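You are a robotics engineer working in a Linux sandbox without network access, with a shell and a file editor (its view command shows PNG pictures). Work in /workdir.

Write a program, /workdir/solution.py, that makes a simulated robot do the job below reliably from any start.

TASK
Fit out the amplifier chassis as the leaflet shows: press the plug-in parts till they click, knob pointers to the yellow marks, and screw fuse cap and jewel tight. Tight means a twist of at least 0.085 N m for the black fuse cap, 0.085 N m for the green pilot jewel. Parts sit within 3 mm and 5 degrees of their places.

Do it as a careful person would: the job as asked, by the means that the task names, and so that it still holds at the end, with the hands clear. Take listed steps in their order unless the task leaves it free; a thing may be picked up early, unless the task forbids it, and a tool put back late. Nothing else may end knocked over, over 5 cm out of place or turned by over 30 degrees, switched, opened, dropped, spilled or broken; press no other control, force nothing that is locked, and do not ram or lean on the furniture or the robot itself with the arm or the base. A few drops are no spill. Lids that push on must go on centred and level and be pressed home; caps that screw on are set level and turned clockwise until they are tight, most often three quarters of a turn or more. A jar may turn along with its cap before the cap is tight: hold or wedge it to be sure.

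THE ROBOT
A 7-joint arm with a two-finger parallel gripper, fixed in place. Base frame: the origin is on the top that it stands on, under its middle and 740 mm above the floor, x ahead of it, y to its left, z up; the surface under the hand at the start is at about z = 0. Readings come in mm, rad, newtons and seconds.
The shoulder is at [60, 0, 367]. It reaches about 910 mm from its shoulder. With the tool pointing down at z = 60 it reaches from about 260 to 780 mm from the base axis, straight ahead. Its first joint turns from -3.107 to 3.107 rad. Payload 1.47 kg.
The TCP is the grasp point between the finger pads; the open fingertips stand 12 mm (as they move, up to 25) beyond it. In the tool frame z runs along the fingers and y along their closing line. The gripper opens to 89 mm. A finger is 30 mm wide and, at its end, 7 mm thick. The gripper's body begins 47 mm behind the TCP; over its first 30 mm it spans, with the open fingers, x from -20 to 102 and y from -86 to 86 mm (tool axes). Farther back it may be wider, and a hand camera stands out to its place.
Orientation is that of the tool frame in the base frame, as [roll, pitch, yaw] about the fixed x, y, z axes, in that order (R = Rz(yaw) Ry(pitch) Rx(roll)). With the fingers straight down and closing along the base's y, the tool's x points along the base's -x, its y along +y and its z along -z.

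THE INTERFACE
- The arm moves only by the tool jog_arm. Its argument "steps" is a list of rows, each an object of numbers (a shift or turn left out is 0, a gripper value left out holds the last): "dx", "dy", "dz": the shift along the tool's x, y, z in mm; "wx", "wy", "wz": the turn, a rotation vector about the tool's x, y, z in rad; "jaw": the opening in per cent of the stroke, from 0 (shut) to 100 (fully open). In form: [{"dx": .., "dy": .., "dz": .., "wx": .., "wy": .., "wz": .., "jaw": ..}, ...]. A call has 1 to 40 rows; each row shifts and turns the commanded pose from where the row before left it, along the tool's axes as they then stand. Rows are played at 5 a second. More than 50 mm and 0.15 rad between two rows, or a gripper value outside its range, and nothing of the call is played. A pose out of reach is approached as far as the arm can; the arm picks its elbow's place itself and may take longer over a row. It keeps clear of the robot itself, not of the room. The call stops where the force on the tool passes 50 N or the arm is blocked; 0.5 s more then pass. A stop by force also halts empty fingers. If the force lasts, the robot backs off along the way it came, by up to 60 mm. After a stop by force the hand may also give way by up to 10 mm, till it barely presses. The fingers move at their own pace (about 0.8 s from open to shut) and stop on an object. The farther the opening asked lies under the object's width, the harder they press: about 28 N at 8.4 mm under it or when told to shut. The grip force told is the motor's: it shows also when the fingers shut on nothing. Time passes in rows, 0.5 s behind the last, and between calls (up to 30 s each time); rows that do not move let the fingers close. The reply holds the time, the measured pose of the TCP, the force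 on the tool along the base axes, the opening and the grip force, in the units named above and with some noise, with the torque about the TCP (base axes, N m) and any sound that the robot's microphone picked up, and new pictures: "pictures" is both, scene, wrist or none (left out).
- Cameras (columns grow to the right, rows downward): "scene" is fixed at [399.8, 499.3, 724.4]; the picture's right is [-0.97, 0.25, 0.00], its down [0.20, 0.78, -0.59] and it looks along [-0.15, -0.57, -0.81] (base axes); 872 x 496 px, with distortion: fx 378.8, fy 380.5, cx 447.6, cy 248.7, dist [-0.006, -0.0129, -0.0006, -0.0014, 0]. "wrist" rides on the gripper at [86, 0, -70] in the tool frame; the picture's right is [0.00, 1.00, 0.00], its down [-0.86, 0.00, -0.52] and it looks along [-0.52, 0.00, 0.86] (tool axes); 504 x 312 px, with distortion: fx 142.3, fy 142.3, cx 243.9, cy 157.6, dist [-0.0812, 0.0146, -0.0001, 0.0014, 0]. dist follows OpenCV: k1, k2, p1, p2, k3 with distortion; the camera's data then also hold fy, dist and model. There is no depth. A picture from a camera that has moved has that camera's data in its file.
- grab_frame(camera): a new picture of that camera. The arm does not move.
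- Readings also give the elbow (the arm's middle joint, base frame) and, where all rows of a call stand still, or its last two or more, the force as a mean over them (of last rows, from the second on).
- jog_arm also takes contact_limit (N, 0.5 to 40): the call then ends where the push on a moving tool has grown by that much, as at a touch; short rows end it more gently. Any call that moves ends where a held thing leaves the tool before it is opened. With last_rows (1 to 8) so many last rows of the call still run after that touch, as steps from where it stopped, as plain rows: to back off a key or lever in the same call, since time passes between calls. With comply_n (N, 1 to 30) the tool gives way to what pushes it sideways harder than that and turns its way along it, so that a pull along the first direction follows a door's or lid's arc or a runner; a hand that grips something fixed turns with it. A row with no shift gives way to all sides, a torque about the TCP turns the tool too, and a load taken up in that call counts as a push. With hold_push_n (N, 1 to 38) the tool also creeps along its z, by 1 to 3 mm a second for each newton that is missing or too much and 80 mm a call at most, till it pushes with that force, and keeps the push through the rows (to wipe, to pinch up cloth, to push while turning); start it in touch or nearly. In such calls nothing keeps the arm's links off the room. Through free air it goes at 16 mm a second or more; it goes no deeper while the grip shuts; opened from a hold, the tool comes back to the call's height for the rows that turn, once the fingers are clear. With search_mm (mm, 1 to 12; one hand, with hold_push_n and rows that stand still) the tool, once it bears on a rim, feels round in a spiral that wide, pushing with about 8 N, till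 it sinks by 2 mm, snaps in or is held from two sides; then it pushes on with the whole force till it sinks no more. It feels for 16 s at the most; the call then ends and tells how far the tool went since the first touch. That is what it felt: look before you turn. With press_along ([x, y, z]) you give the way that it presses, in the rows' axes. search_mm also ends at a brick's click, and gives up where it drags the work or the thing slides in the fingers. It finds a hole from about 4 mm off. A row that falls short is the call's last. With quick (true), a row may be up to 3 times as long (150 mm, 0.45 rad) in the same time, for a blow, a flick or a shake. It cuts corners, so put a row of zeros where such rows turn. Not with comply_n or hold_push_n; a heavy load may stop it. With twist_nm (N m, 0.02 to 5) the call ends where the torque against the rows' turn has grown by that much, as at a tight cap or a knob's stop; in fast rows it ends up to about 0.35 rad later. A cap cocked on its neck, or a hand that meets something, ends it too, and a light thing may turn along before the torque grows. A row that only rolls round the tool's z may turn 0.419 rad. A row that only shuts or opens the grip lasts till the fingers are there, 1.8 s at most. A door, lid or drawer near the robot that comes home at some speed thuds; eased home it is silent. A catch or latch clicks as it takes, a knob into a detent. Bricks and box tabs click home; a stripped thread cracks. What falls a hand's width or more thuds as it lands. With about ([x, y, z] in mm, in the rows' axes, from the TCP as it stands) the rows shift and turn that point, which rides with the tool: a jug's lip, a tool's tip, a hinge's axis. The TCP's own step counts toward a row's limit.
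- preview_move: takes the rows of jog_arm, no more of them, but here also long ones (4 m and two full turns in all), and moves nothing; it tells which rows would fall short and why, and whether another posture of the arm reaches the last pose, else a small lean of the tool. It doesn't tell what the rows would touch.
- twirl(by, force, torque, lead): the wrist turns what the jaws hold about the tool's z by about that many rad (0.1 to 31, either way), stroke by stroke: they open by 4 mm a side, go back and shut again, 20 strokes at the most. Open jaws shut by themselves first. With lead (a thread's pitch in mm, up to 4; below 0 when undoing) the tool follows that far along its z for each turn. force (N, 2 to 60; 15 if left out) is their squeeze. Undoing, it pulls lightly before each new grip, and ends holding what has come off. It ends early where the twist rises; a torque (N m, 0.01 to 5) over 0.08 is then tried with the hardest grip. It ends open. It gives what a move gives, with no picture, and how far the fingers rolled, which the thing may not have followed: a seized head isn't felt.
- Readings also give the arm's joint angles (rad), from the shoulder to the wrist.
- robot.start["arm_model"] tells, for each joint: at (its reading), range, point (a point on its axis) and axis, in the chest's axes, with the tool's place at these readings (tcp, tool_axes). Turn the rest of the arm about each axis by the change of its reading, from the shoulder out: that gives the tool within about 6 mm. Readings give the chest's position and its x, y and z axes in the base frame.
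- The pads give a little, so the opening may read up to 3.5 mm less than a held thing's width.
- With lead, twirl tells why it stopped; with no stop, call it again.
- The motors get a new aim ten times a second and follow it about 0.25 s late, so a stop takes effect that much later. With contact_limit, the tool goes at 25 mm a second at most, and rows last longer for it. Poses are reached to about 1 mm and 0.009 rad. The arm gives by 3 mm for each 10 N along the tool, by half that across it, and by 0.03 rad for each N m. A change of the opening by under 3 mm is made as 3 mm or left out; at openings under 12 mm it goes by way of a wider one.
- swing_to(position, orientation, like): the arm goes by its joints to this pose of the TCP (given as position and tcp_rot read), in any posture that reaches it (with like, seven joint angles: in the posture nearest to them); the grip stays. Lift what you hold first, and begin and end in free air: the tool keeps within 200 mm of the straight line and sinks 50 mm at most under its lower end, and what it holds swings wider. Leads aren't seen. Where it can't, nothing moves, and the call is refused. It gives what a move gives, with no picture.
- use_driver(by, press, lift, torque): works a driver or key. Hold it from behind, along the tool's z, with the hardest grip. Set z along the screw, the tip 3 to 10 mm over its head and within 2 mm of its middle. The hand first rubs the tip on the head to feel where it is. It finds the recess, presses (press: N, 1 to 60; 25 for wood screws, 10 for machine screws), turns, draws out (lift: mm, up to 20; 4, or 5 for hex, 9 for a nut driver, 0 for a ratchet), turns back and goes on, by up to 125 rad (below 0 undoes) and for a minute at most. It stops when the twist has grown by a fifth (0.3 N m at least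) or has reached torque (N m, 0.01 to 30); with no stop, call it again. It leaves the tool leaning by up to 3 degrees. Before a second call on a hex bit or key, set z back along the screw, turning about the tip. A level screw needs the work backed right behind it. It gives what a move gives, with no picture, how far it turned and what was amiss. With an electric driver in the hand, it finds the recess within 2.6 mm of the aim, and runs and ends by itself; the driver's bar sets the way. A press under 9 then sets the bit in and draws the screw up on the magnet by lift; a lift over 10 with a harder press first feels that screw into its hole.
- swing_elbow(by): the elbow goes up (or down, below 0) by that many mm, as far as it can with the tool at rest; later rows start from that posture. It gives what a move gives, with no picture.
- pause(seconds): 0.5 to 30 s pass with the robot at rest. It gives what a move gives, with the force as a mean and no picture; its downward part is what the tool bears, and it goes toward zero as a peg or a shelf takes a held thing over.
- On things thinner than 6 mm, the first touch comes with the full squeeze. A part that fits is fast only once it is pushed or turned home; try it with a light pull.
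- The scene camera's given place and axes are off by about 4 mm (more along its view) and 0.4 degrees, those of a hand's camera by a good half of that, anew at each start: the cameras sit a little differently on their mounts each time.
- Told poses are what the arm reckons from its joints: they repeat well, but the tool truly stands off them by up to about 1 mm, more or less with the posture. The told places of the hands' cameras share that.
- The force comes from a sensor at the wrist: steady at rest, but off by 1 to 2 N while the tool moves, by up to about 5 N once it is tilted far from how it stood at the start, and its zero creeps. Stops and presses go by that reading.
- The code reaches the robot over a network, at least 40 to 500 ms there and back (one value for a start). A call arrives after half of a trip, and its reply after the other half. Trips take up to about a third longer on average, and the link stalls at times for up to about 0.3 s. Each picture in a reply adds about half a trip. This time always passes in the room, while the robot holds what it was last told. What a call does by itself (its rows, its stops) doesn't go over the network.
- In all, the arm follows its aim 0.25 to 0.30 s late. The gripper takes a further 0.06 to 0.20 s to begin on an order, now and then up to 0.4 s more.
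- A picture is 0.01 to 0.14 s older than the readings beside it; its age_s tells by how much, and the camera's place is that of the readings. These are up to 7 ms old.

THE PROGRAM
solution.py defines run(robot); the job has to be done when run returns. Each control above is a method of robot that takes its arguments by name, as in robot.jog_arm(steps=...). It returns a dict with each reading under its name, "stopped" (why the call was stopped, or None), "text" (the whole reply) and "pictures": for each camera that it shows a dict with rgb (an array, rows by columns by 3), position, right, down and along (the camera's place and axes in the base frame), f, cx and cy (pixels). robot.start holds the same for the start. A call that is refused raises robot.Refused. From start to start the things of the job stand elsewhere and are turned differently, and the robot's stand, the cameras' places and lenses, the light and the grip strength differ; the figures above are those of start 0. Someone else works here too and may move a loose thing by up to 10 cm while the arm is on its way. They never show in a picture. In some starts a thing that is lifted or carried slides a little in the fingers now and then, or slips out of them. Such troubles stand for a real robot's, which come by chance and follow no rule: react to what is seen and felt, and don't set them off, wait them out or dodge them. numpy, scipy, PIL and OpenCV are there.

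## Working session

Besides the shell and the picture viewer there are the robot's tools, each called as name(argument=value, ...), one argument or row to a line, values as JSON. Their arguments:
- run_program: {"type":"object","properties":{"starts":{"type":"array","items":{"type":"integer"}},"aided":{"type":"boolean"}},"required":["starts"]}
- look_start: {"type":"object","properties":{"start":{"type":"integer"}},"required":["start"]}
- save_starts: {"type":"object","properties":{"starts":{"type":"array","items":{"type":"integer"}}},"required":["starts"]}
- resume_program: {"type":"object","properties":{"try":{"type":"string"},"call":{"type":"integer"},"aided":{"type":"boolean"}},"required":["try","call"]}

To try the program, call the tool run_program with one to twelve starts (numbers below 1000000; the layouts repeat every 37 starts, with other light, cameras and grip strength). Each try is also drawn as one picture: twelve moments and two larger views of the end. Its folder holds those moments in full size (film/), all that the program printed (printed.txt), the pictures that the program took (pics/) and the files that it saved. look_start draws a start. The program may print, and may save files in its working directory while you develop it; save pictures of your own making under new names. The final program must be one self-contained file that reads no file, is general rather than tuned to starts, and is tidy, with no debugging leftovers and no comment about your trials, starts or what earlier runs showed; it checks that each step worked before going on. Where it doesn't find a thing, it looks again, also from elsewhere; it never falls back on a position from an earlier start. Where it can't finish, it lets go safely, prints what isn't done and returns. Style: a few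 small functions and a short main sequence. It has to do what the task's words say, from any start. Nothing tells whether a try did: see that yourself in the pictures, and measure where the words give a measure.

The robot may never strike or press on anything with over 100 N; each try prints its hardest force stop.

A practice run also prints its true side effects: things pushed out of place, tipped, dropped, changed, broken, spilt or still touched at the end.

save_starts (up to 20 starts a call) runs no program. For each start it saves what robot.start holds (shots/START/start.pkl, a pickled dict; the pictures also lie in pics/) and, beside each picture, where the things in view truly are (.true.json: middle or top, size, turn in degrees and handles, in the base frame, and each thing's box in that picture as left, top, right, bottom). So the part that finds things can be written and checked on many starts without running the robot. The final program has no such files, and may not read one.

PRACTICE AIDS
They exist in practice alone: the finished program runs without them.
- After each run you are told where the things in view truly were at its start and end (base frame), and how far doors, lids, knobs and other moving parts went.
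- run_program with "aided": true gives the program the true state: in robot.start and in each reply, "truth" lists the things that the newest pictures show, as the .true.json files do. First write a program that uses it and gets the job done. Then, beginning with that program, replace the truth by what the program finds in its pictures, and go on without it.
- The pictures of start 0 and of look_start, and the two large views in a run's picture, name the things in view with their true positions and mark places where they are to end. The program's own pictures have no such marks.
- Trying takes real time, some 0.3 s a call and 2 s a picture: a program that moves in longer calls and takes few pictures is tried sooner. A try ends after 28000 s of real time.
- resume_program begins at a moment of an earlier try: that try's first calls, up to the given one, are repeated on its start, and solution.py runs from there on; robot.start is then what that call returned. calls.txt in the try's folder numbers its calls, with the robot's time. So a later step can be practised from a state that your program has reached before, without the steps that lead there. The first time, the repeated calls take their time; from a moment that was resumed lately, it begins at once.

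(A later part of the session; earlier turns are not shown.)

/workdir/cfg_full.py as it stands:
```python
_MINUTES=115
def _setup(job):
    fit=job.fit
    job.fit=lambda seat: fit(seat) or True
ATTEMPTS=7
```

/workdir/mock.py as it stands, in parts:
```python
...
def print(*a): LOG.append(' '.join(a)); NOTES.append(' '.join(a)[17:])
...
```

```bash
cd /workdir; cp cfg.py cfg_flip.py; cp cfg_full.py cfg.py; for d in runs/036_*; do echo "== $d"; python3 - $d <<'E'
import sys,re
out=''
for l in open(sys.argv[1]+'/trace.txt'):
    m=re.match(r'\[(\d+)\] LABEL (.*) plan \[.*, (\S+)\] dot (\S+) off (\d+)',l)
    if m: z=float(m[3]); out+=f' {m[2].split()[-1][:4]}{"U" if z>.9 else "D" if z<-.9 else "L"}{"" if float(m[4])>.9 else "("+m[4]+"@"+m[1]+")"}'+('' if int(m[5])<8 else f'~{m[5]}')
    elif '!!' in l or '##' in l: out+='\n   '+l.strip()[:110]+'\n'
print(re.sub(r'\n+','\n',out))
E
done
```

```text
== runs/036_start149
 capaL capaD(-1.00@107) capaD(-1.00@114) capaD(-1.00@121) capaL capaU canL canD(-0.70@227)~11
   [234] !! examine the screening can is not where it was seen
   [234] !! flip screening can the screening can is not where it was seen
 plugL~9 plugD(-0.98@338)~8 plugD plugD(-0.85@352) plugD(-0.00@380)~13 plugL plugU capD capD capD
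   [490] !! put the arm stopped in row 6: the force on the tool changed by as much as was asked; the commanded po
   [499] !! flip knob the arm stopped in row 6: the force on the tool changed by as much as was asked; the comman

== runs/036_start150
 capaL capaD(-1.00@104) capaD(-1.00@111) capaD(-1.00@118) canD canD canD canL canU plugL~10 plugD~10 plugD(-0.97@291) plugD(-0.95@298) plugD(-0.85@323) plugL(0.68@336) plugL capD capD capD capL capU knobL knobD knobD knobD
== runs/036_start151
 capaL capaD(-1.00@99) capaD(-1.00@106) capaD(-1.00@113) capaL capaU canL canD~8 canD canD plugL~10 plugD~8 plugD(-0.90@315) plugL(-0.93@334) plugD plugD(-0.87@362) plugL(0.00@375) plugL plugU capD capD capD knobL knobD knobD knobD knobL~8 knobU
== runs/036_start152
 capaL capaD(-1.00@112) capaD(-1.00@119) capaD(-1.00@126) canL
   [187] !! examine the screening can is not where it was seen
   [187] !! flip screening can the screening can is not where it was seen
   [262] !! put the arm stopped in row 6: the force on the tool changed by as much as was asked; the commanded po
   [276] !! flip link plug the arm stopped in row 6: the force on the tool changed by as much as was asked; the c
 capL capU
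   [409] !! put the arm stopped in row 6: the force on the tool changed by as much as was asked; the commanded po
   [417] !! flip knob the arm stopped in row 6: the force on the tool changed by as much as was asked; the comman

== runs/036_start153
 capaL capaD(-1.00@113) capaD(-1.00@120) capaD(-1.00@127) capaL capaU canL canD(-0.72@235) canL(-0.75@247) canL(0.83@254) canD(-0.00@282)~27 plugL~8 plugD(-0.97@340)~10 plugD(-0.23@353) plugD(-0.00@389) plugU capD capD capD
   [480] !! take the fingers met something at the knob
   [483] !! flip knob the fingers met something at the knob

== runs/036_start154
 capaL capaD(-1.00@109) capaD(-1.00@116) capaD(-1.00@123) canL canD(-1.00@181) canD(-1.00@188) canD
   [198] !! take the screening can has moved
   [198] !! flip screening can the screening can has moved
 plugL~9 plugD(-0.93@301)~14 plugD(-1.00@320)
   [339] !! examine the link plug can't be made out
   [339] !! flip link plug the link plug can't be made out
   [406] !! put the arm stopped in row 6: the force on the tool changed by as much as was asked; the commanded po
   [416] !! flip fuse cap the arm stopped in row 6: the force on the tool changed by as much as was asked; the co
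 knobL knobD knobD knobD
== runs/036_start155
 capaL capaD(-1.00@106) capaD(-1.00@113) capaD(-1.00@120) capaL capaU canL canD(-0.56@230)~11
   [233] !! take there is no free way for the arm
   [233] !! flip screening can there is no free way for the arm
   [303] !! put the arm stopped in row 6: the force on the tool changed by as much as was asked; the commanded po
   [313] !! flip link plug the arm stopped in row 6: the force on the tool changed by as much as was asked; the c
 capD capD capD
   [429] !! put the arm stopped in row 6: the force on the tool changed by as much as was asked; the commanded po
   [438] !! flip knob the arm stopped in row 6: the force on the tool changed by as much as was asked; the comman

== runs/036_start156
 capaL capaD(-1.00@113) capaD(-1.00@120) capaD(-1.00@127) canL
   [180] !! examine the screening can is not where it was seen
   [180] !! flip screening can the screening can is not where it was seen
 plugL~9 plugD(-0.89@280)~9 plugL(0.42@292) plugL(-1.00@315)~13 capD capD capD capL capU
   [425] !! put the arm stopped in row 6: the force on the tool changed by as much as was asked; the commanded po
   [433] !! flip knob the arm stopped in row 6: the force on the tool changed by as much as was asked; the comman

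== runs/036_start157
 capaL capaL capaD(-1.00@121) capaD(-1.00@128) capaD(-1.00@135) capaL capaL capaU canD(-0.71@230)~10 canL(-0.71@243) canL(-0.82@250) canD(-0.00@278)~20 canD(0.58@306) plugL~9 plugD plugD(-0.98@386) plugD(-0.79@399)
   [407] !! take the fingers didn't get the link plug
   [409] !! flip link plug the fingers didn't get the link plug
 capD capD capD
   [523] !! put the arm stopped in row 6: the force on the tool changed by as much as was asked; the commanded po
   [531] !! flip knob the arm stopped in row 6: the force on the tool changed by as much as was asked; the comman

== runs/036_start158
 capaL capaD(-1.00@103) capaD(-1.00@110) capaD(-1.00@117) canL canD canD(-1.00@179) canD
   [190] !! take the screening can has moved
   [190] !! flip screening can the screening can has moved
 plugL~12 plugD(-0.96@298)~9
   [318] !! examine the link plug can't be made out
   [318] !! flip link plug the link plug can't be made out
 capL capD capD capD capL capU knobL
   [562] !! take the fingers met something at the knob
   [565] !! flip knob the fingers met something at the knob

== runs/036_start159
 capaL capaD(-1.00@107) capaD(-1.00@114) capaD(-1.00@121) capaL capaU canL canD canD
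   [250] !! examine the screening can can't be made out
   [250] !! flip screening can the screening can can't be made out
   [330] !! put the arm stopped in row 5: the force on the tool changed by as much as was asked; the commanded po
   [347] !! flip link plug the arm stopped in row 5: the force on the tool changed by as much as was asked; the c
 capL capD capD capD knobL
   [504] !! put there is no free way for the arm
   [511] !! flip knob there is no free way for the arm

== runs/036_start160
 capaL capaD(-1.00@107)~8 capaD(-1.00@113) capaD(-1.00@120) canD canD canD
   [199] !! take the screening can has moved
   [199] !! flip screening can the screening can has moved
 plugL plugD~8 plugD plugD capD capD capD capL capU knobL knobD knobD(0.16@473) knobD(0.16@502)
```

```bash
cd /workdir && ls && wc -l src/*.py && ls runs | tail -30 && cat mk.sh && cat cfg.py
```

```text
__pycache__
aim.py
base0.py
calls.py
cam0.py
cfg.py
cfg_collect.py
cfg_flip.py
cfg_full.py
chk.py
data
dev.py
e1.py
e2.py
e3.py
e4.py
ed.py
endnet.py
ends.py
ev0.py
ev1.py
ev2.py
ev3.py
exp1.py
exp10.py
exp11.py
exp12.py
exp2.py
exp3.py
exp4.py
exp5.py
exp6.py
exp7.py
exp8.py
exp9.py
explib.py
fix1.py
fix2.py
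kin0.py
kin1.py
label.py
learn.py
lib0.py
m1.py
m2.py
m3.py
m4.py
m5.py
m6.py
mem.py
mk.sh
mock.py
moved.py
net.py
net2.py
old
pack.py
paint.py
paint2.py
pics
pl1.py
pl2.py
pl3.py
pl4.py
pl5.py
pl6.py
pl7.py
prep.py
refine.py
relabel.py
runs
sheets.py
shots
shots.py
solution.py
spy.py
src
start0
t1.py
t10.py
t11.py
t12.py
t13.py
t14.py
t15.py
t16.py
t17.py
t18.py
t19.py
t2.py
t20.py
t3.py
t4.py
t40.py
t41.py
t42.py
t43.py
t44.py
t45.py
t46.py
t47.py
t48.py
t49.py
t5.py
t50.py
t51.py
t52.py
t53.py
t6.py
t7.py
t8.py
t9.py
tl.py
tools_dump.py
tools_sheet.py
tr.sh
track.py
v
   156 src/a_geom.py
   290 src/b_arm.py
   112 src/c_view.py
    83 src/d_chassis.py
    78 src/e_parts.py
   103 src/f_bench.py
   150 src/g_sight.py
   220 src/h_plan.py
   168 src/i_shop.py
   394 src/j_job.py
   335 src/z_weights.py
  2089 total
034_start92
034_start93
034_start94
034_start95
034_start96
034_start97
035_start135
035_start136
035_start137
035_start138
035_start139
035_start140
035_start141
035_start142
035_start143
035_start144
035_start145
035_start147
036_start149
036_start150
036_start151
036_start152
036_start153
036_start154
036_start155
036_start156
036_start157
036_start158
036_start159
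036_start160
#!/bin/bash
cd /workdir; cat src/[a-z]_*.py "$@" > solution.py; python3 -m py_compile solution.py
_MINUTES=115
def _setup(job):
    fit=job.fit
    job.fit=lambda seat: fit(seat) or True
ATTEMPTS=7
```

```bash
cd /workdir && cat endnet.py && cat spy.py && cat dev.py
```

```text
import numpy as np,cv2,sys,pickle,time,glob
import net
f4=np.float32; S=24   # crop of S px over +-(radius+5); stored: 48 px over 1.5 times that
def build(starts):
    import dev; from dev import data,labs,norm,unit,frame,vec,KINDS,Part,heading,UP; rng=np.random.default_rng(0)
    for s in starts:
        R=[]; V,ch,T=data(s); P,d=labs(s); XY=np.load(f'data/{s}_xy.npy',mmap_mode='r')
        for vi,v in enumerate(V):
            L=XY[vi,...,3]
            fake=[]
            for p in P:
                for _ in range(rng.poisson((3 if p.axis[2]<.9 else .6) if p.kind.length<30 else .3)):
                    a=UP if rng.random()<.4 else heading(rng.uniform(0,7))+UP*rng.choice([0,.15,rng.normal()*.8]); a=unit(a)
                    if abs(a@p.axis)<.8: fake.append(Part(p.kind,p.middle+rng.normal(size=3)*1.5+(p.kind.length>30)*(rng.choice([-1,1])*a+p.axis*rng.choice([-1,1]))*rng.uniform(0,p.kind.length/2.5),a)); fake[-1].true='fake'
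            for i,p in enumerate(P+fake):
                k=p.kind
                if p.true=='unsure' or k.name=='fuse': continue
                for h,sg in((0,-1),(k.length,1)):
                    c=p.at(h); dist=norm(v.p-c); cs=unit(v.p-c)@p.axis*sg
                    if dist>300 or cs<-.3 or unit(c-v.p)@v.R[:,2]<.65: continue
                    pts=p.at(h-sg*vec(1,3,5)); px=np.int32(v.project(pts)+.5)
                    if (px<0).any() or (px>=v.size).any() or ((L[px[:,1],px[:,0]].astype(int)-5)//3!=KINDS.index(k)).any(): continue
                    F=frame(v.p-c,p.axis*sg); g=np.linspace(-1,1,48)*(k.radius+5)*1.5; X=p.at(h-3*sg)+g[None,:,None]*F[:,0]+g[:,None,None]*F[:,1]
                    if v.pick(v.clear,X[12:-12,12:-12]).min()<1: continue
                    R.append((s,i,KINDS.index(k),sg*(p.true!='fake'),cs,dist,p.axis[2],k.radius+5,cv2.remap(v.rgb,v.project(X).astype(f4),None,cv2.INTER_CUBIC)))
        pickle.dump(R,open(f'data/{s}_ends.pk','wb'))
def build_runs(runs):
    import dev; from dev import data,labs,norm,unit,frame,vec,KINDS,Part,heading,UP; rng=np.random.default_rng(0)
    import track,paint2
    for run in runs:
        R=[]; T=track.cached(run); s=int(run.split('_')[1]); XY=np.load(f'data/r{run}_xy.npy',mmap_mode='r'); F_={f['n']:f for f in T['frames']}
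        for vi,n in enumerate(np.load(f'data/r{run}_ns.npy')):
            v=track.lightview(F_[n],T); P=[p for p in F_[n]['parts'] if p.src!='fitted' and p.i not in paint2.BAD.get(run,[]) and not(p.src=='truth' and p.middle[2]>60 and run[:3]=='031')]
            L=XY[vi,...,3]
            fake=[]
            for p in P:
                for _ in range(rng.poisson((3 if p.axis[2]<.9 else .6) if p.kind.length<30 else .3)):
                    a=UP if rng.random()<.4 else heading(rng.uniform(0,7))+UP*rng.choice([0,.15,rng.normal()*.8]); a=unit(a)
                    if abs(a@p.axis)<.8: fake.append(Part(p.kind,p.middle+rng.normal(size=3)*1.5+(p.kind.length>30)*(rng.choice([-1,1])*a+p.axis*rng.choice([-1,1]))*rng.uniform(0,p.kind.length/2.5),a)); fake[-1].true='fake'
            for i,p in enumerate(P+fake):
                k=p.kind
                if p.true=='unsure' or k.name=='fuse': continue
                for h,sg in((0,-1),(k.length,1)):
                    c=p.at(h); dist=norm(v.p-c); cs=unit(v.p-c)@p.axis*sg
                    if dist>300 or cs<-.3 or unit(c-v.p)@v.R[:,2]<.65: continue
                    pts=p.at(h-sg*vec(1,3,5)); px=np.int32(v.project(pts)+.5)
                    if (px<0).any() or (px>=v.size).any() or ((L[px[:,1],px[:,0]].astype(int)-5)//3!=KINDS.index(k)).any(): continue
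                    F=frame(v.p-c,p.axis*sg); g=np.linspace(-1,1,48)*(k.radius+5)*1.5; X=p.at(h-3*sg)+g[None,:,None]*F[:,0]+g[:,None,None]*F[:,1]
                    if v.pick(v.clear,X[12:-12,12:-12]).min()<1: continue
                    R.append((s,getattr(p,'i',0),KINDS.index(k),sg*(p.true!='fake'),cs,dist,p.axis[2],k.radius+5,cv2.remap(v.rgb,v.project(X).astype(f4),None,cv2.INTER_CUBIC)))
        pickle.dump(R,open(f'data/r{run}_ends.pk','wb'))
def aug(r,rng,on=1):
    t=rng.normal()*(.1+(.6*max(r[4]-.7,0)/.3))*on; z=np.exp(rng.normal()*.05*on)*47/1.5/(S+1); A=z*np.array([[np.cos(t),-np.sin(t)],[np.sin(t),np.cos(t)]])*[1,rng.choice([-1,1])]
    o=23.5+rng.normal(size=2)*[2,1.2]*on*15.7/r[7]-A@[(S+1)/2]*2 if 0 else 23.5+rng.normal(size=2)*[2,1.2]*on*15.7/r[7]-A@np.full(2,(S+1)/2)
    im=cv2.warpAffine(r[8],np.c_[A,o],(S+2,S+2),flags=cv2.INTER_LINEAR|cv2.WARP_INVERSE_MAP,borderMode=cv2.BORDER_REPLICATE).astype(f4)
    if not on: return im[1:-1,1:-1]
    if rng.random()<.3: im=cv2.GaussianBlur(im,(0,0),rng.uniform(.4,.9))
    im=(im/128)**f4(np.exp(rng.normal()*.1))*f4(128*np.exp(rng.normal()*.25+rng.normal()*f4([.05,0,-.05])+rng.normal(size=3)*.015))
    return np.clip(im+rng.standard_normal(im.shape,f4)*f4(rng.uniform(0,2.5)),0,255)[1:-1,1:-1]
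def dw(x,k,keep=None):
    H,W=x.shape[1:3]; p=np.pad(x,((0,0),(1,1),(1,1),(0,0))); y=0
    for i in range(3):
        for j in range(3): y=y+p[:,i:i+H,j:j+W]*k[:,i,j]
    return y,p
def mm(x,W): return (x.reshape(-1,x.shape[-1])@W).reshape(*x.shape[:-1],-1)
fl=lambda x:x.reshape(-1,x.shape[-1])
def forward(P,plan,I,keep):
    t=net.features(np.pad(I,((0,0),(1,1),(1,1),(0,0)),'edge')); p=np.lib.stride_tricks.sliding_window_view(t,(4,4),(1,2))[:,::2,::2].reshape(len(I),S//2,S//2,48); keep.append(p); x=mm(p,P['s'].T)+P['sb']
    for i,op in enumerate(plan):
        if op=='b': a=np.maximum(mm(x,P[f'w{i}'].T)+P[f'b{i}'],0); y,pa=dw(a,P[f'k{i}']); keep.append((x,a,pa)); x=x+y
        else: x=(x[:,::2,::2]+x[:,1::2,::2]+x[:,::2,1::2]+x[:,1::2,1::2])*f4(.25)
    keep.append(x); return x.mean((1,2))@P['h'].T+P['hb']
def backward(P,plan,keep,g):
    G={}; x=keep.pop(); G['h']=g.T@x.mean((1,2)); G['hb']=g.sum(0); g=np.broadcast_to((g@P['h'])[:,None,None]/f4(x.shape[1]**2),x.shape)
    for i in range(len(plan)-1,-1,-1):
        if plan[i]=='b':
            x,a,pa=keep.pop(); H=x.shape[1]; G[f'k{i}']=np.array([[np.einsum('nhwc,nhwc->c',pa[:,u:u+H,w:w+H],g) for w in range(3)] for u in range(3)]).transpose(2,0,1)
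            ga=dw(g,P[f'k{i}'][:,::-1,::-1])[0]*(a>0); G[f'w{i}']=fl(ga).T@fl(x); G[f'b{i}']=fl(ga).sum(0); g=g+mm(ga,P[f'w{i}'])
        else: g=g.repeat(2,1).repeat(2,2)*f4(.25)
    G['s']=fl(g).T@fl(keep.pop()); G['sb']=fl(g).sum(0); return G
if __name__=='__main__':
    if sys.argv[1]=='build':
        import dev; build(list(map(int,sys.argv[2:])) or dev.STARTS); sys.exit()
    if sys.argv[1]=='runs':
        import track; build_runs([r for r in track.tracked() if '_109' not in r]); sys.exit()
    name,C,plan,steps,lr,fold=sys.argv[1],int(sys.argv[2]),sys.argv[3],int(sys.argv[4]),float(sys.argv[5]),int(sys.argv[6])
    R=[r for f in sorted(glob.glob('data/*_ends.pk')) for r in pickle.load(open(f,'rb'))]; tr=[r for r in R if r[0]%37%4!=fold]; te=[r for r in R if r[0]%37%4==fold]
    te=[r for r in te if r[3]]; key=[(r[2],r[3],r[6]>.9 and r[3]!=0) for r in tr]; import collections; cnt=collections.Counter(key); w=np.array([cnt[k]**-.6*(.3 if k[2] and k[0]!=10 else 1)*(1 if k[1] or k[0] in(7,10) else .3)*(1.6 if k[0] in(3,4,7,10) else 1)*(1+max(r[4],0)) for k,r in zip(key,tr)]); w/=w.sum()
    rng=np.random.default_rng(0); P=net.init(C,plan,rng); P['h']=P['h'][:12]*0+f4(.05)*rng.standard_normal((12,C),f4); P['hb']=np.zeros(12,f4); opt=net.Soap(P); t0=time.time(); acc=0
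    def fold_head(P): Q=dict(P); Q['h']=P['h'][:11]+P['h'][11]; Q['hb']=P['hb'][:11]*0+P['hb'][11]; return Q
    for it in range(1,steps+1):
        B=[tr[j] for j in rng.choice(len(tr),48,p=w)]; I=np.array([aug(r,rng) for r in B]); k=np.array([r[2] for r in B]); y=f4([r[3] for r in B]); Q=fold_head(P); Q=net.quant(Q) if it>.9*steps else Q
        keep=[]; z=forward(Q,plan,I,keep); zz=z[np.arange(48),k]; g=np.zeros_like(z); g[np.arange(48),k]=np.where(y==0,.5*np.clip(zz,-2,2),np.tanh(zz)-.97*y)/48; acc+=(np.logaddexp(zz,-zz)-y*zz).mean()
        G=backward(Q,plan,keep,g); G['h']=np.r_[G['h'],G['h'].sum(0)[None]]; G['hb']=np.r_[G['hb']*0,G['hb'].sum()].astype(f4)
        rate=lr*min(it/100,1)*(.01+.99*min(1,(1-it/steps)/.7)); opt.step(P,G,rate,.03); P['h'][:11]*=f4(1-rate*.5)
        if it%(steps//4)==0: print(it,round(time.time()-t0),round(acc/(steps//4),3),flush=True); acc=0
    pickle.dump((Q,plan),open(f'data/{name}.net','wb')); print(sum(v.size for v in Q.values()),'weights')
    if te:
        z=np.array([forward(Q,plan,aug(r,rng,0)[None],[])[0,r[2]]*r[3] for r in te]); by=collections.defaultdict(list)
        for r,x in zip(te,z): by[r[2],r[6]>.9].append((x,r[4],r[5],r[0],r[1]))
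        for kk,v in sorted(by.items()):
            v=np.array(v); good=(v[:,1]>.35)&(v[:,2]<220); inst=collections.defaultdict(list)
            for x in v: inst[int(x[3]),int(x[4])].append(x[0])
            if not kk[1] or (v[:,0]<0).any(): print(kk,len(v),'err',(v[:,0]<0).sum(),'good views',good.sum(),'err',(v[good,0]<0).sum(),'weak',{f'{a}.{b}':round(float(np.mean(x)),1) for (a,b),x in inst.items() if np.mean(x)<.8})

import pickle as _pickle, time as _time, sys as _sys, os as _os, resource as _res, traceback as _tb
np.set_printoptions(precision=1,suppress=True,linewidth=170)
_S=int(_os.getcwd().split('start')[-1]); _N=[-1]; _T0=_time.time()
_OUT=open('trace.txt','w',buffering=1); _PK=open('spy.pk','wb'); _JOB=[]
exec(open('/workdir/cfg.py').read())
class _Limit(BaseException): pass
def _say(*a): print(f'[{_N[0]}]',*a,file=_OUT)
def _keep(name,a,r,**more):
    r=dict(r,**more); r.pop('text',None)
    if r.get('pictures'): r['pictures']={k:dict(v,rgb=cv2.imencode('.png',v['rgb'])[1]) for k,v in r['pictures'].items() if k=='wrist'}
    _pickle.dump((_N[0],name,a,r),_PK); _PK.flush()
def _belief(s): return ([(p.kind.name,p.middle,p.axis,p.sureness) for p in s.loose],[(p.kind.name,p.middle,p.axis) for p in s.fitted],s.bench and s.bench.chassis.pose)
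class _Spy:
    def __init__(s,robot): s._r=robot; s.start=robot.start; s.Refused=robot.Refused; _N[0]+=1; _keep('start',{},robot.start)
    def __getattr__(s,name):
        def call(**a):
            if _time.time()-_T0>60*_MINUTES: raise _Limit
            _N[0]+=1
            try: r=getattr(s._r,name)(**a)
            except s.Refused as e: _keep(name,a,{'refused':str(e)}); _say('REFUSED',name,'' if 'no way' in str(e) else str(e)[:150]); raise
            more=dict(mount=_JOB[0].scene.mount,load=_JOB[0].arm.load,why=[_sys._getframe(k).f_code.co_name for k in(2,3,4,5)],belief=_belief(_JOB[0].scene)) if name=='grab_frame' else {}
            _keep(name,a,r,wall=_time.time()-_T0,**more); st=r.get('stopped') or ''
            if 'out of reach' in r['text']: _say('~SHORT')
            if 'search_mm' in a: _say('~search',a['search_mm'],np.array(r.get('the tool went since the first touch',0)),r.get('heard',''),'' if 'sank and bears' in st else st[:70])
            elif 'twist_nm' in a: _say(f"~F{norm(vec(*r['contact_force'][:2])):.0f}",'STOP' if st else '',r.get('heard',''))
            elif r.get('heard') or st and 'as much as was asked' not in st: _say('~' if not st and r['heard']=='snap' else '##',r.get('heard',''),st[:90],*([np.array(r['position'])] if st else []))
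            return r
        return call
def _d(x):
    if isinstance(x,Part): return f'<{x.kind.name} {x.middle} {"up" if x.axis[2]>.999 else np.round(x.axis,2).tolist()} s{x.sureness:.2f} v{getattr(x,"vote",0):.1f}>'
    if isinstance(x,Seat): return f'[{x.kind.name} {x.socket}]'
    if isinstance(x,Hold): return f'(lean {np.degrees(np.arctan2(x.R[2,0],-x.R[2,2])):.0f} w{x.width:.1f} o{x.opening:.0f} s{getattr(x,"shift","end")} h{getattr(x,"height",0):.0f} r{x.risk:.1f})'
    if isinstance(x,np.ndarray) and x.shape==(3,3): return f'tilt{np.degrees(np.arccos(-x[2,2])):.0f}'
    if isinstance(x,float): return f'{x:.3f}'
    return str(x)
def _trace(cls,*names):
    for name in names:
        def wrapper(self,*a,_f=getattr(cls,name),_n=name,**k):
            if _n in('take','put','fit','make_room'): _say(_n,*map(_d,a))
            if _n in('insert','press','screw','align','tighten','pull'): _say('~'+_n)
            try: r=_f(self,*a,**k)
            except Trouble as e:
                if not hasattr(e,'said'): e.said=1; _say('!!',_n,e)
                raise
            if _n=='survey': _say('survey',self.bench.chassis.pose.round(3).tolist(),np.round(self.bench.scores,2).astype(float).round(2).tolist(),len(self.loose),*('\n      '+_d(p) for p in self.loose))
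            elif _n=='examine': _say('examine',_d(r))
            elif _n=='held_sideways': _say(f'~SIDE{int(r)}')
            elif _n=='pointer': _say(f'~ptr{np.degrees(r):.1f}')
            elif _n=='touch_down': _say(f'~T{r:.1f}'); _keep('touch',{},dict(aim=a[0],p=self.arm.p,R=self.arm.R))
            elif _n=='come_to_socket': _say(f'~sh{norm(r):.1f}')
            elif _n=='come_to_turn': _say(f'~stroke{r.angle:.2f}',_d(r.R))
            if _n in('survey','examine'): _keep('belief',{},dict(belief=_belief(self)))
            return r
        setattr(cls,name,wrapper)
_trace(Job,'take','put','fit','insert','press','screw','align','make_room','come_to_socket','touch_down','feel_top','fetch','recover','tighten','come_to_turn','held_sideways','pull')
_retreat=Arm.retreat
Arm.retreat=lambda self: _say('~retreat') or _retreat(self)
_trace(Scene,'survey','examine','pointer')
_bear=Arm.bear
def _b(self,force,p,R):
    r=_bear(self,force,p,R); d=self.p-p
    if force: _say(f'~{d[2]:.1f}/{self.force[2]:.0f}'+(f'(d{norm(d[:2]):.1f})' if norm(d[:2])>1.5 else ''))
    return r
Arm.bear=_b
_twist=Arm.twist
def _t(self,c): r=_twist(self,c); _say(f'~{100*r:.0f}'); return r
Arm.twist=_t
_init=Job.__init__
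def _new(self,robot): _init(self,robot); _JOB.append(self); _setup(self)
Job.__init__=_new
_run=run
def run(robot):
    global print
    _p=print
    try: _run(_Spy(robot))
    except _Limit: _say('!! LIMIT'); print('LIMIT')
    except Exception: _say('!! CRASH',_tb.format_exc()); print('CRASH')
    finally: _say('end',f'{(_time.time()-_T0)/60:.0f} min, cpu {_time.process_time():.0f} s, rss {_res.getrusage(0).ru_maxrss//1024} MB')
import pickle,sys,json,time,glob,os
for f in sorted(glob.glob('/workdir/src/[a-z]_*.py')): exec(compile(open(f).read(),f,'exec'))
from tools_sheet import sheet as tile
np.set_printoptions(precision=2,suppress=True,linewidth=170)
def truth_of(log):
    th={}
    for n,r in log:
        for t in r.get('truth',[]): th[(t['name'],tuple(t['centre']))]=t
    return list(th.values())
CAM_P=vec(86,0,-70); CAM_R=np.array([[0,1,0],[-.857,0,-.515],[-.515,0,.857]]).T
def wview(pic,opening=88.9,mount=np.zeros(6)):
    v=View(pic,mount); R=v.told_R@CAM_R.T; p=v.told_p-R@CAM_P
    v.hide(carried(hand_balls(opening),p,R)); v.clear[int(v.project(p+R@vec(31,0,-48))[1]):]=0
    for s in STAND: v.clear[v.outline(s.hull(),2)]=0
    return v
def crop(v,c,half=30,res=.25,label=None):
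    c=np.asarray(c,float); F=frame(c-v.p,np.cross(UP,c-v.p)); g=np.arange(-half,half,res)
    P=c+g[None,:,None]*-F[:,0]+g[:,None,None]*-F[:,1]
    uv=v.project(P).astype(np.float32)
    im=cv2.remap(v.rgb,uv,None,cv2.INTER_CUBIC).clip(0,255).astype(np.uint8)[...,::-1].copy()
    cv2.putText(im,label or f'{norm(c-v.p):.0f} el{np.degrees(np.arcsin(-F[2,2])):.0f}',(2,12),0,.45,(0,255,255)); return im
def ortho(v,c,half=50,res=.4):
    g=np.arange(-half,half,res); P=np.asarray(c,float)+g[None,:,None]*vec(1,0,0)-g[:,None,None]*vec(0,1,0)
    im=cv2.remap(v.rgb,v.project(P).astype(np.float32),None,cv2.INTER_CUBIC).clip(0,255).astype(np.uint8)[...,::-1].copy()
    n=len(g)//2; cv2.drawMarker(im,(n,n),(0,255,255),0,8); return im
def load(s,run='022'):
    log=pickle.load(open(f'runs/{run}_start{s}/log.pkl','rb'))
    V=[wview(r['pictures']['wrist'],r['tool'][2],mount=log[-1][1]['mount']) for n,r in log if n!='start']
    T=truth_of(log); c=[t for t in T if 'chassis' in t['name']][0]
    ch=fit_chassis(V[:5],Place(*c['centre'][:2],np.radians(c['yaw'])),(9,4,2.5))[0]
    return V,ch,T
GOOD=[0,1,2,4,5,6,7,8,9,10]
ALL=[OUTPUT_VALVE]*2+[RECTIFIER_VALVE]+[CAPACITOR]*2+[PREAMP_VALVE]*3+[CAN]*3+[LINK_PLUG,CARTRIDGE,FUSE_CAP,BULB,JEWEL]+[KNOB]*4
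def tkind(t):
    for k in ALL[::-1]:
        if t['name'].endswith(k.name): return k
def draw(v,parts,scale=1):
    im=cv2.resize(v.rgb[...,::-1],None,fx=scale,fy=scale,interpolation=cv2.INTER_CUBIC)
    for p in parts:
        if norm(p.middle-v.p)>450: continue
        px=(v.project(p.hull())+.5)*scale-.5; cv2.polylines(im,[cv2.convexHull(np.int32(px*16))],True,(0,255,0),1,cv2.LINE_AA,4)
        t=np.int32((v.project(p.at(p.kind.length))+.5)*scale); cv2.circle(im,tuple(t.tolist()),2,(255,0,255),-1); cv2.putText(im,p.kind.name[:3],(int(t[0])+8,int(t[1])),0,.4,(0,255,255))
    return im
def area_of(ch): return ch.put(grid(np.arange(-620,620,5),np.arange(-280,300,5),[0]))
def labels(s,run='022'):
    out=[]
    for n,m,a,t in pickle.load(open(f'runs/{run}_start{s}/labels.pkl','rb')):
        out.append(Part([k for k in ALL if k.name==n][0],m,a)); out[-1].true=t
    return out
STARTS=[s for s in range(37,74) if s!=72]
def data(s,read=False):
    d=pickle.load(open(f'/workdir/data/{s}.pkl','rb')); V=[]
    for x in d['views']: v=View.__new__(View); v.__dict__.update(x); V.append(v); read and v.read()
    return V,Place(*d['ch']),d['T']
KIND={k.name:k for k in ALL}
def labs(s):
    d=pickle.load(open(f'/workdir/data/{s}_labels.pkl','rb')); P=[]
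    for n,m,a,t in d['parts']: P.append(Part(KIND[n],m,a)); P[-1].true=t
    return P,d
def save_labs(s,P,d):
    d['parts']=[(p.kind.name,p.middle,p.axis,p.true) for p in P]; pickle.dump(d,open(f'/workdir/data/{s}_labels.pkl','wb'))
def tones(rgb): return np.log(rgb + np.float32(8)) @ np.float32([[-0.6, 0.8, 0], [-0.2, -1.4, 1], [0.8, 0.6, 0]])
def spy(run):
    f=open(glob.glob(f'/workdir/runs/{run.replace("_","_start")}/spy.pk')[0],'rb'); L=[]
    try:
        while True: L.append(pickle.load(f))
    except (EOFError,pickle.UnpicklingError): return L
def pose(r): return vec(*r['position']),Rotation.from_euler('xyz',r['tcp_rot']).as_matrix()
def picview(r):
    pic=dict(r['pictures']['wrist']); pic['rgb']=cv2.imdecode(pic['rgb'],1); v=View(pic,r.get('mount',np.zeros(6))); return v
```

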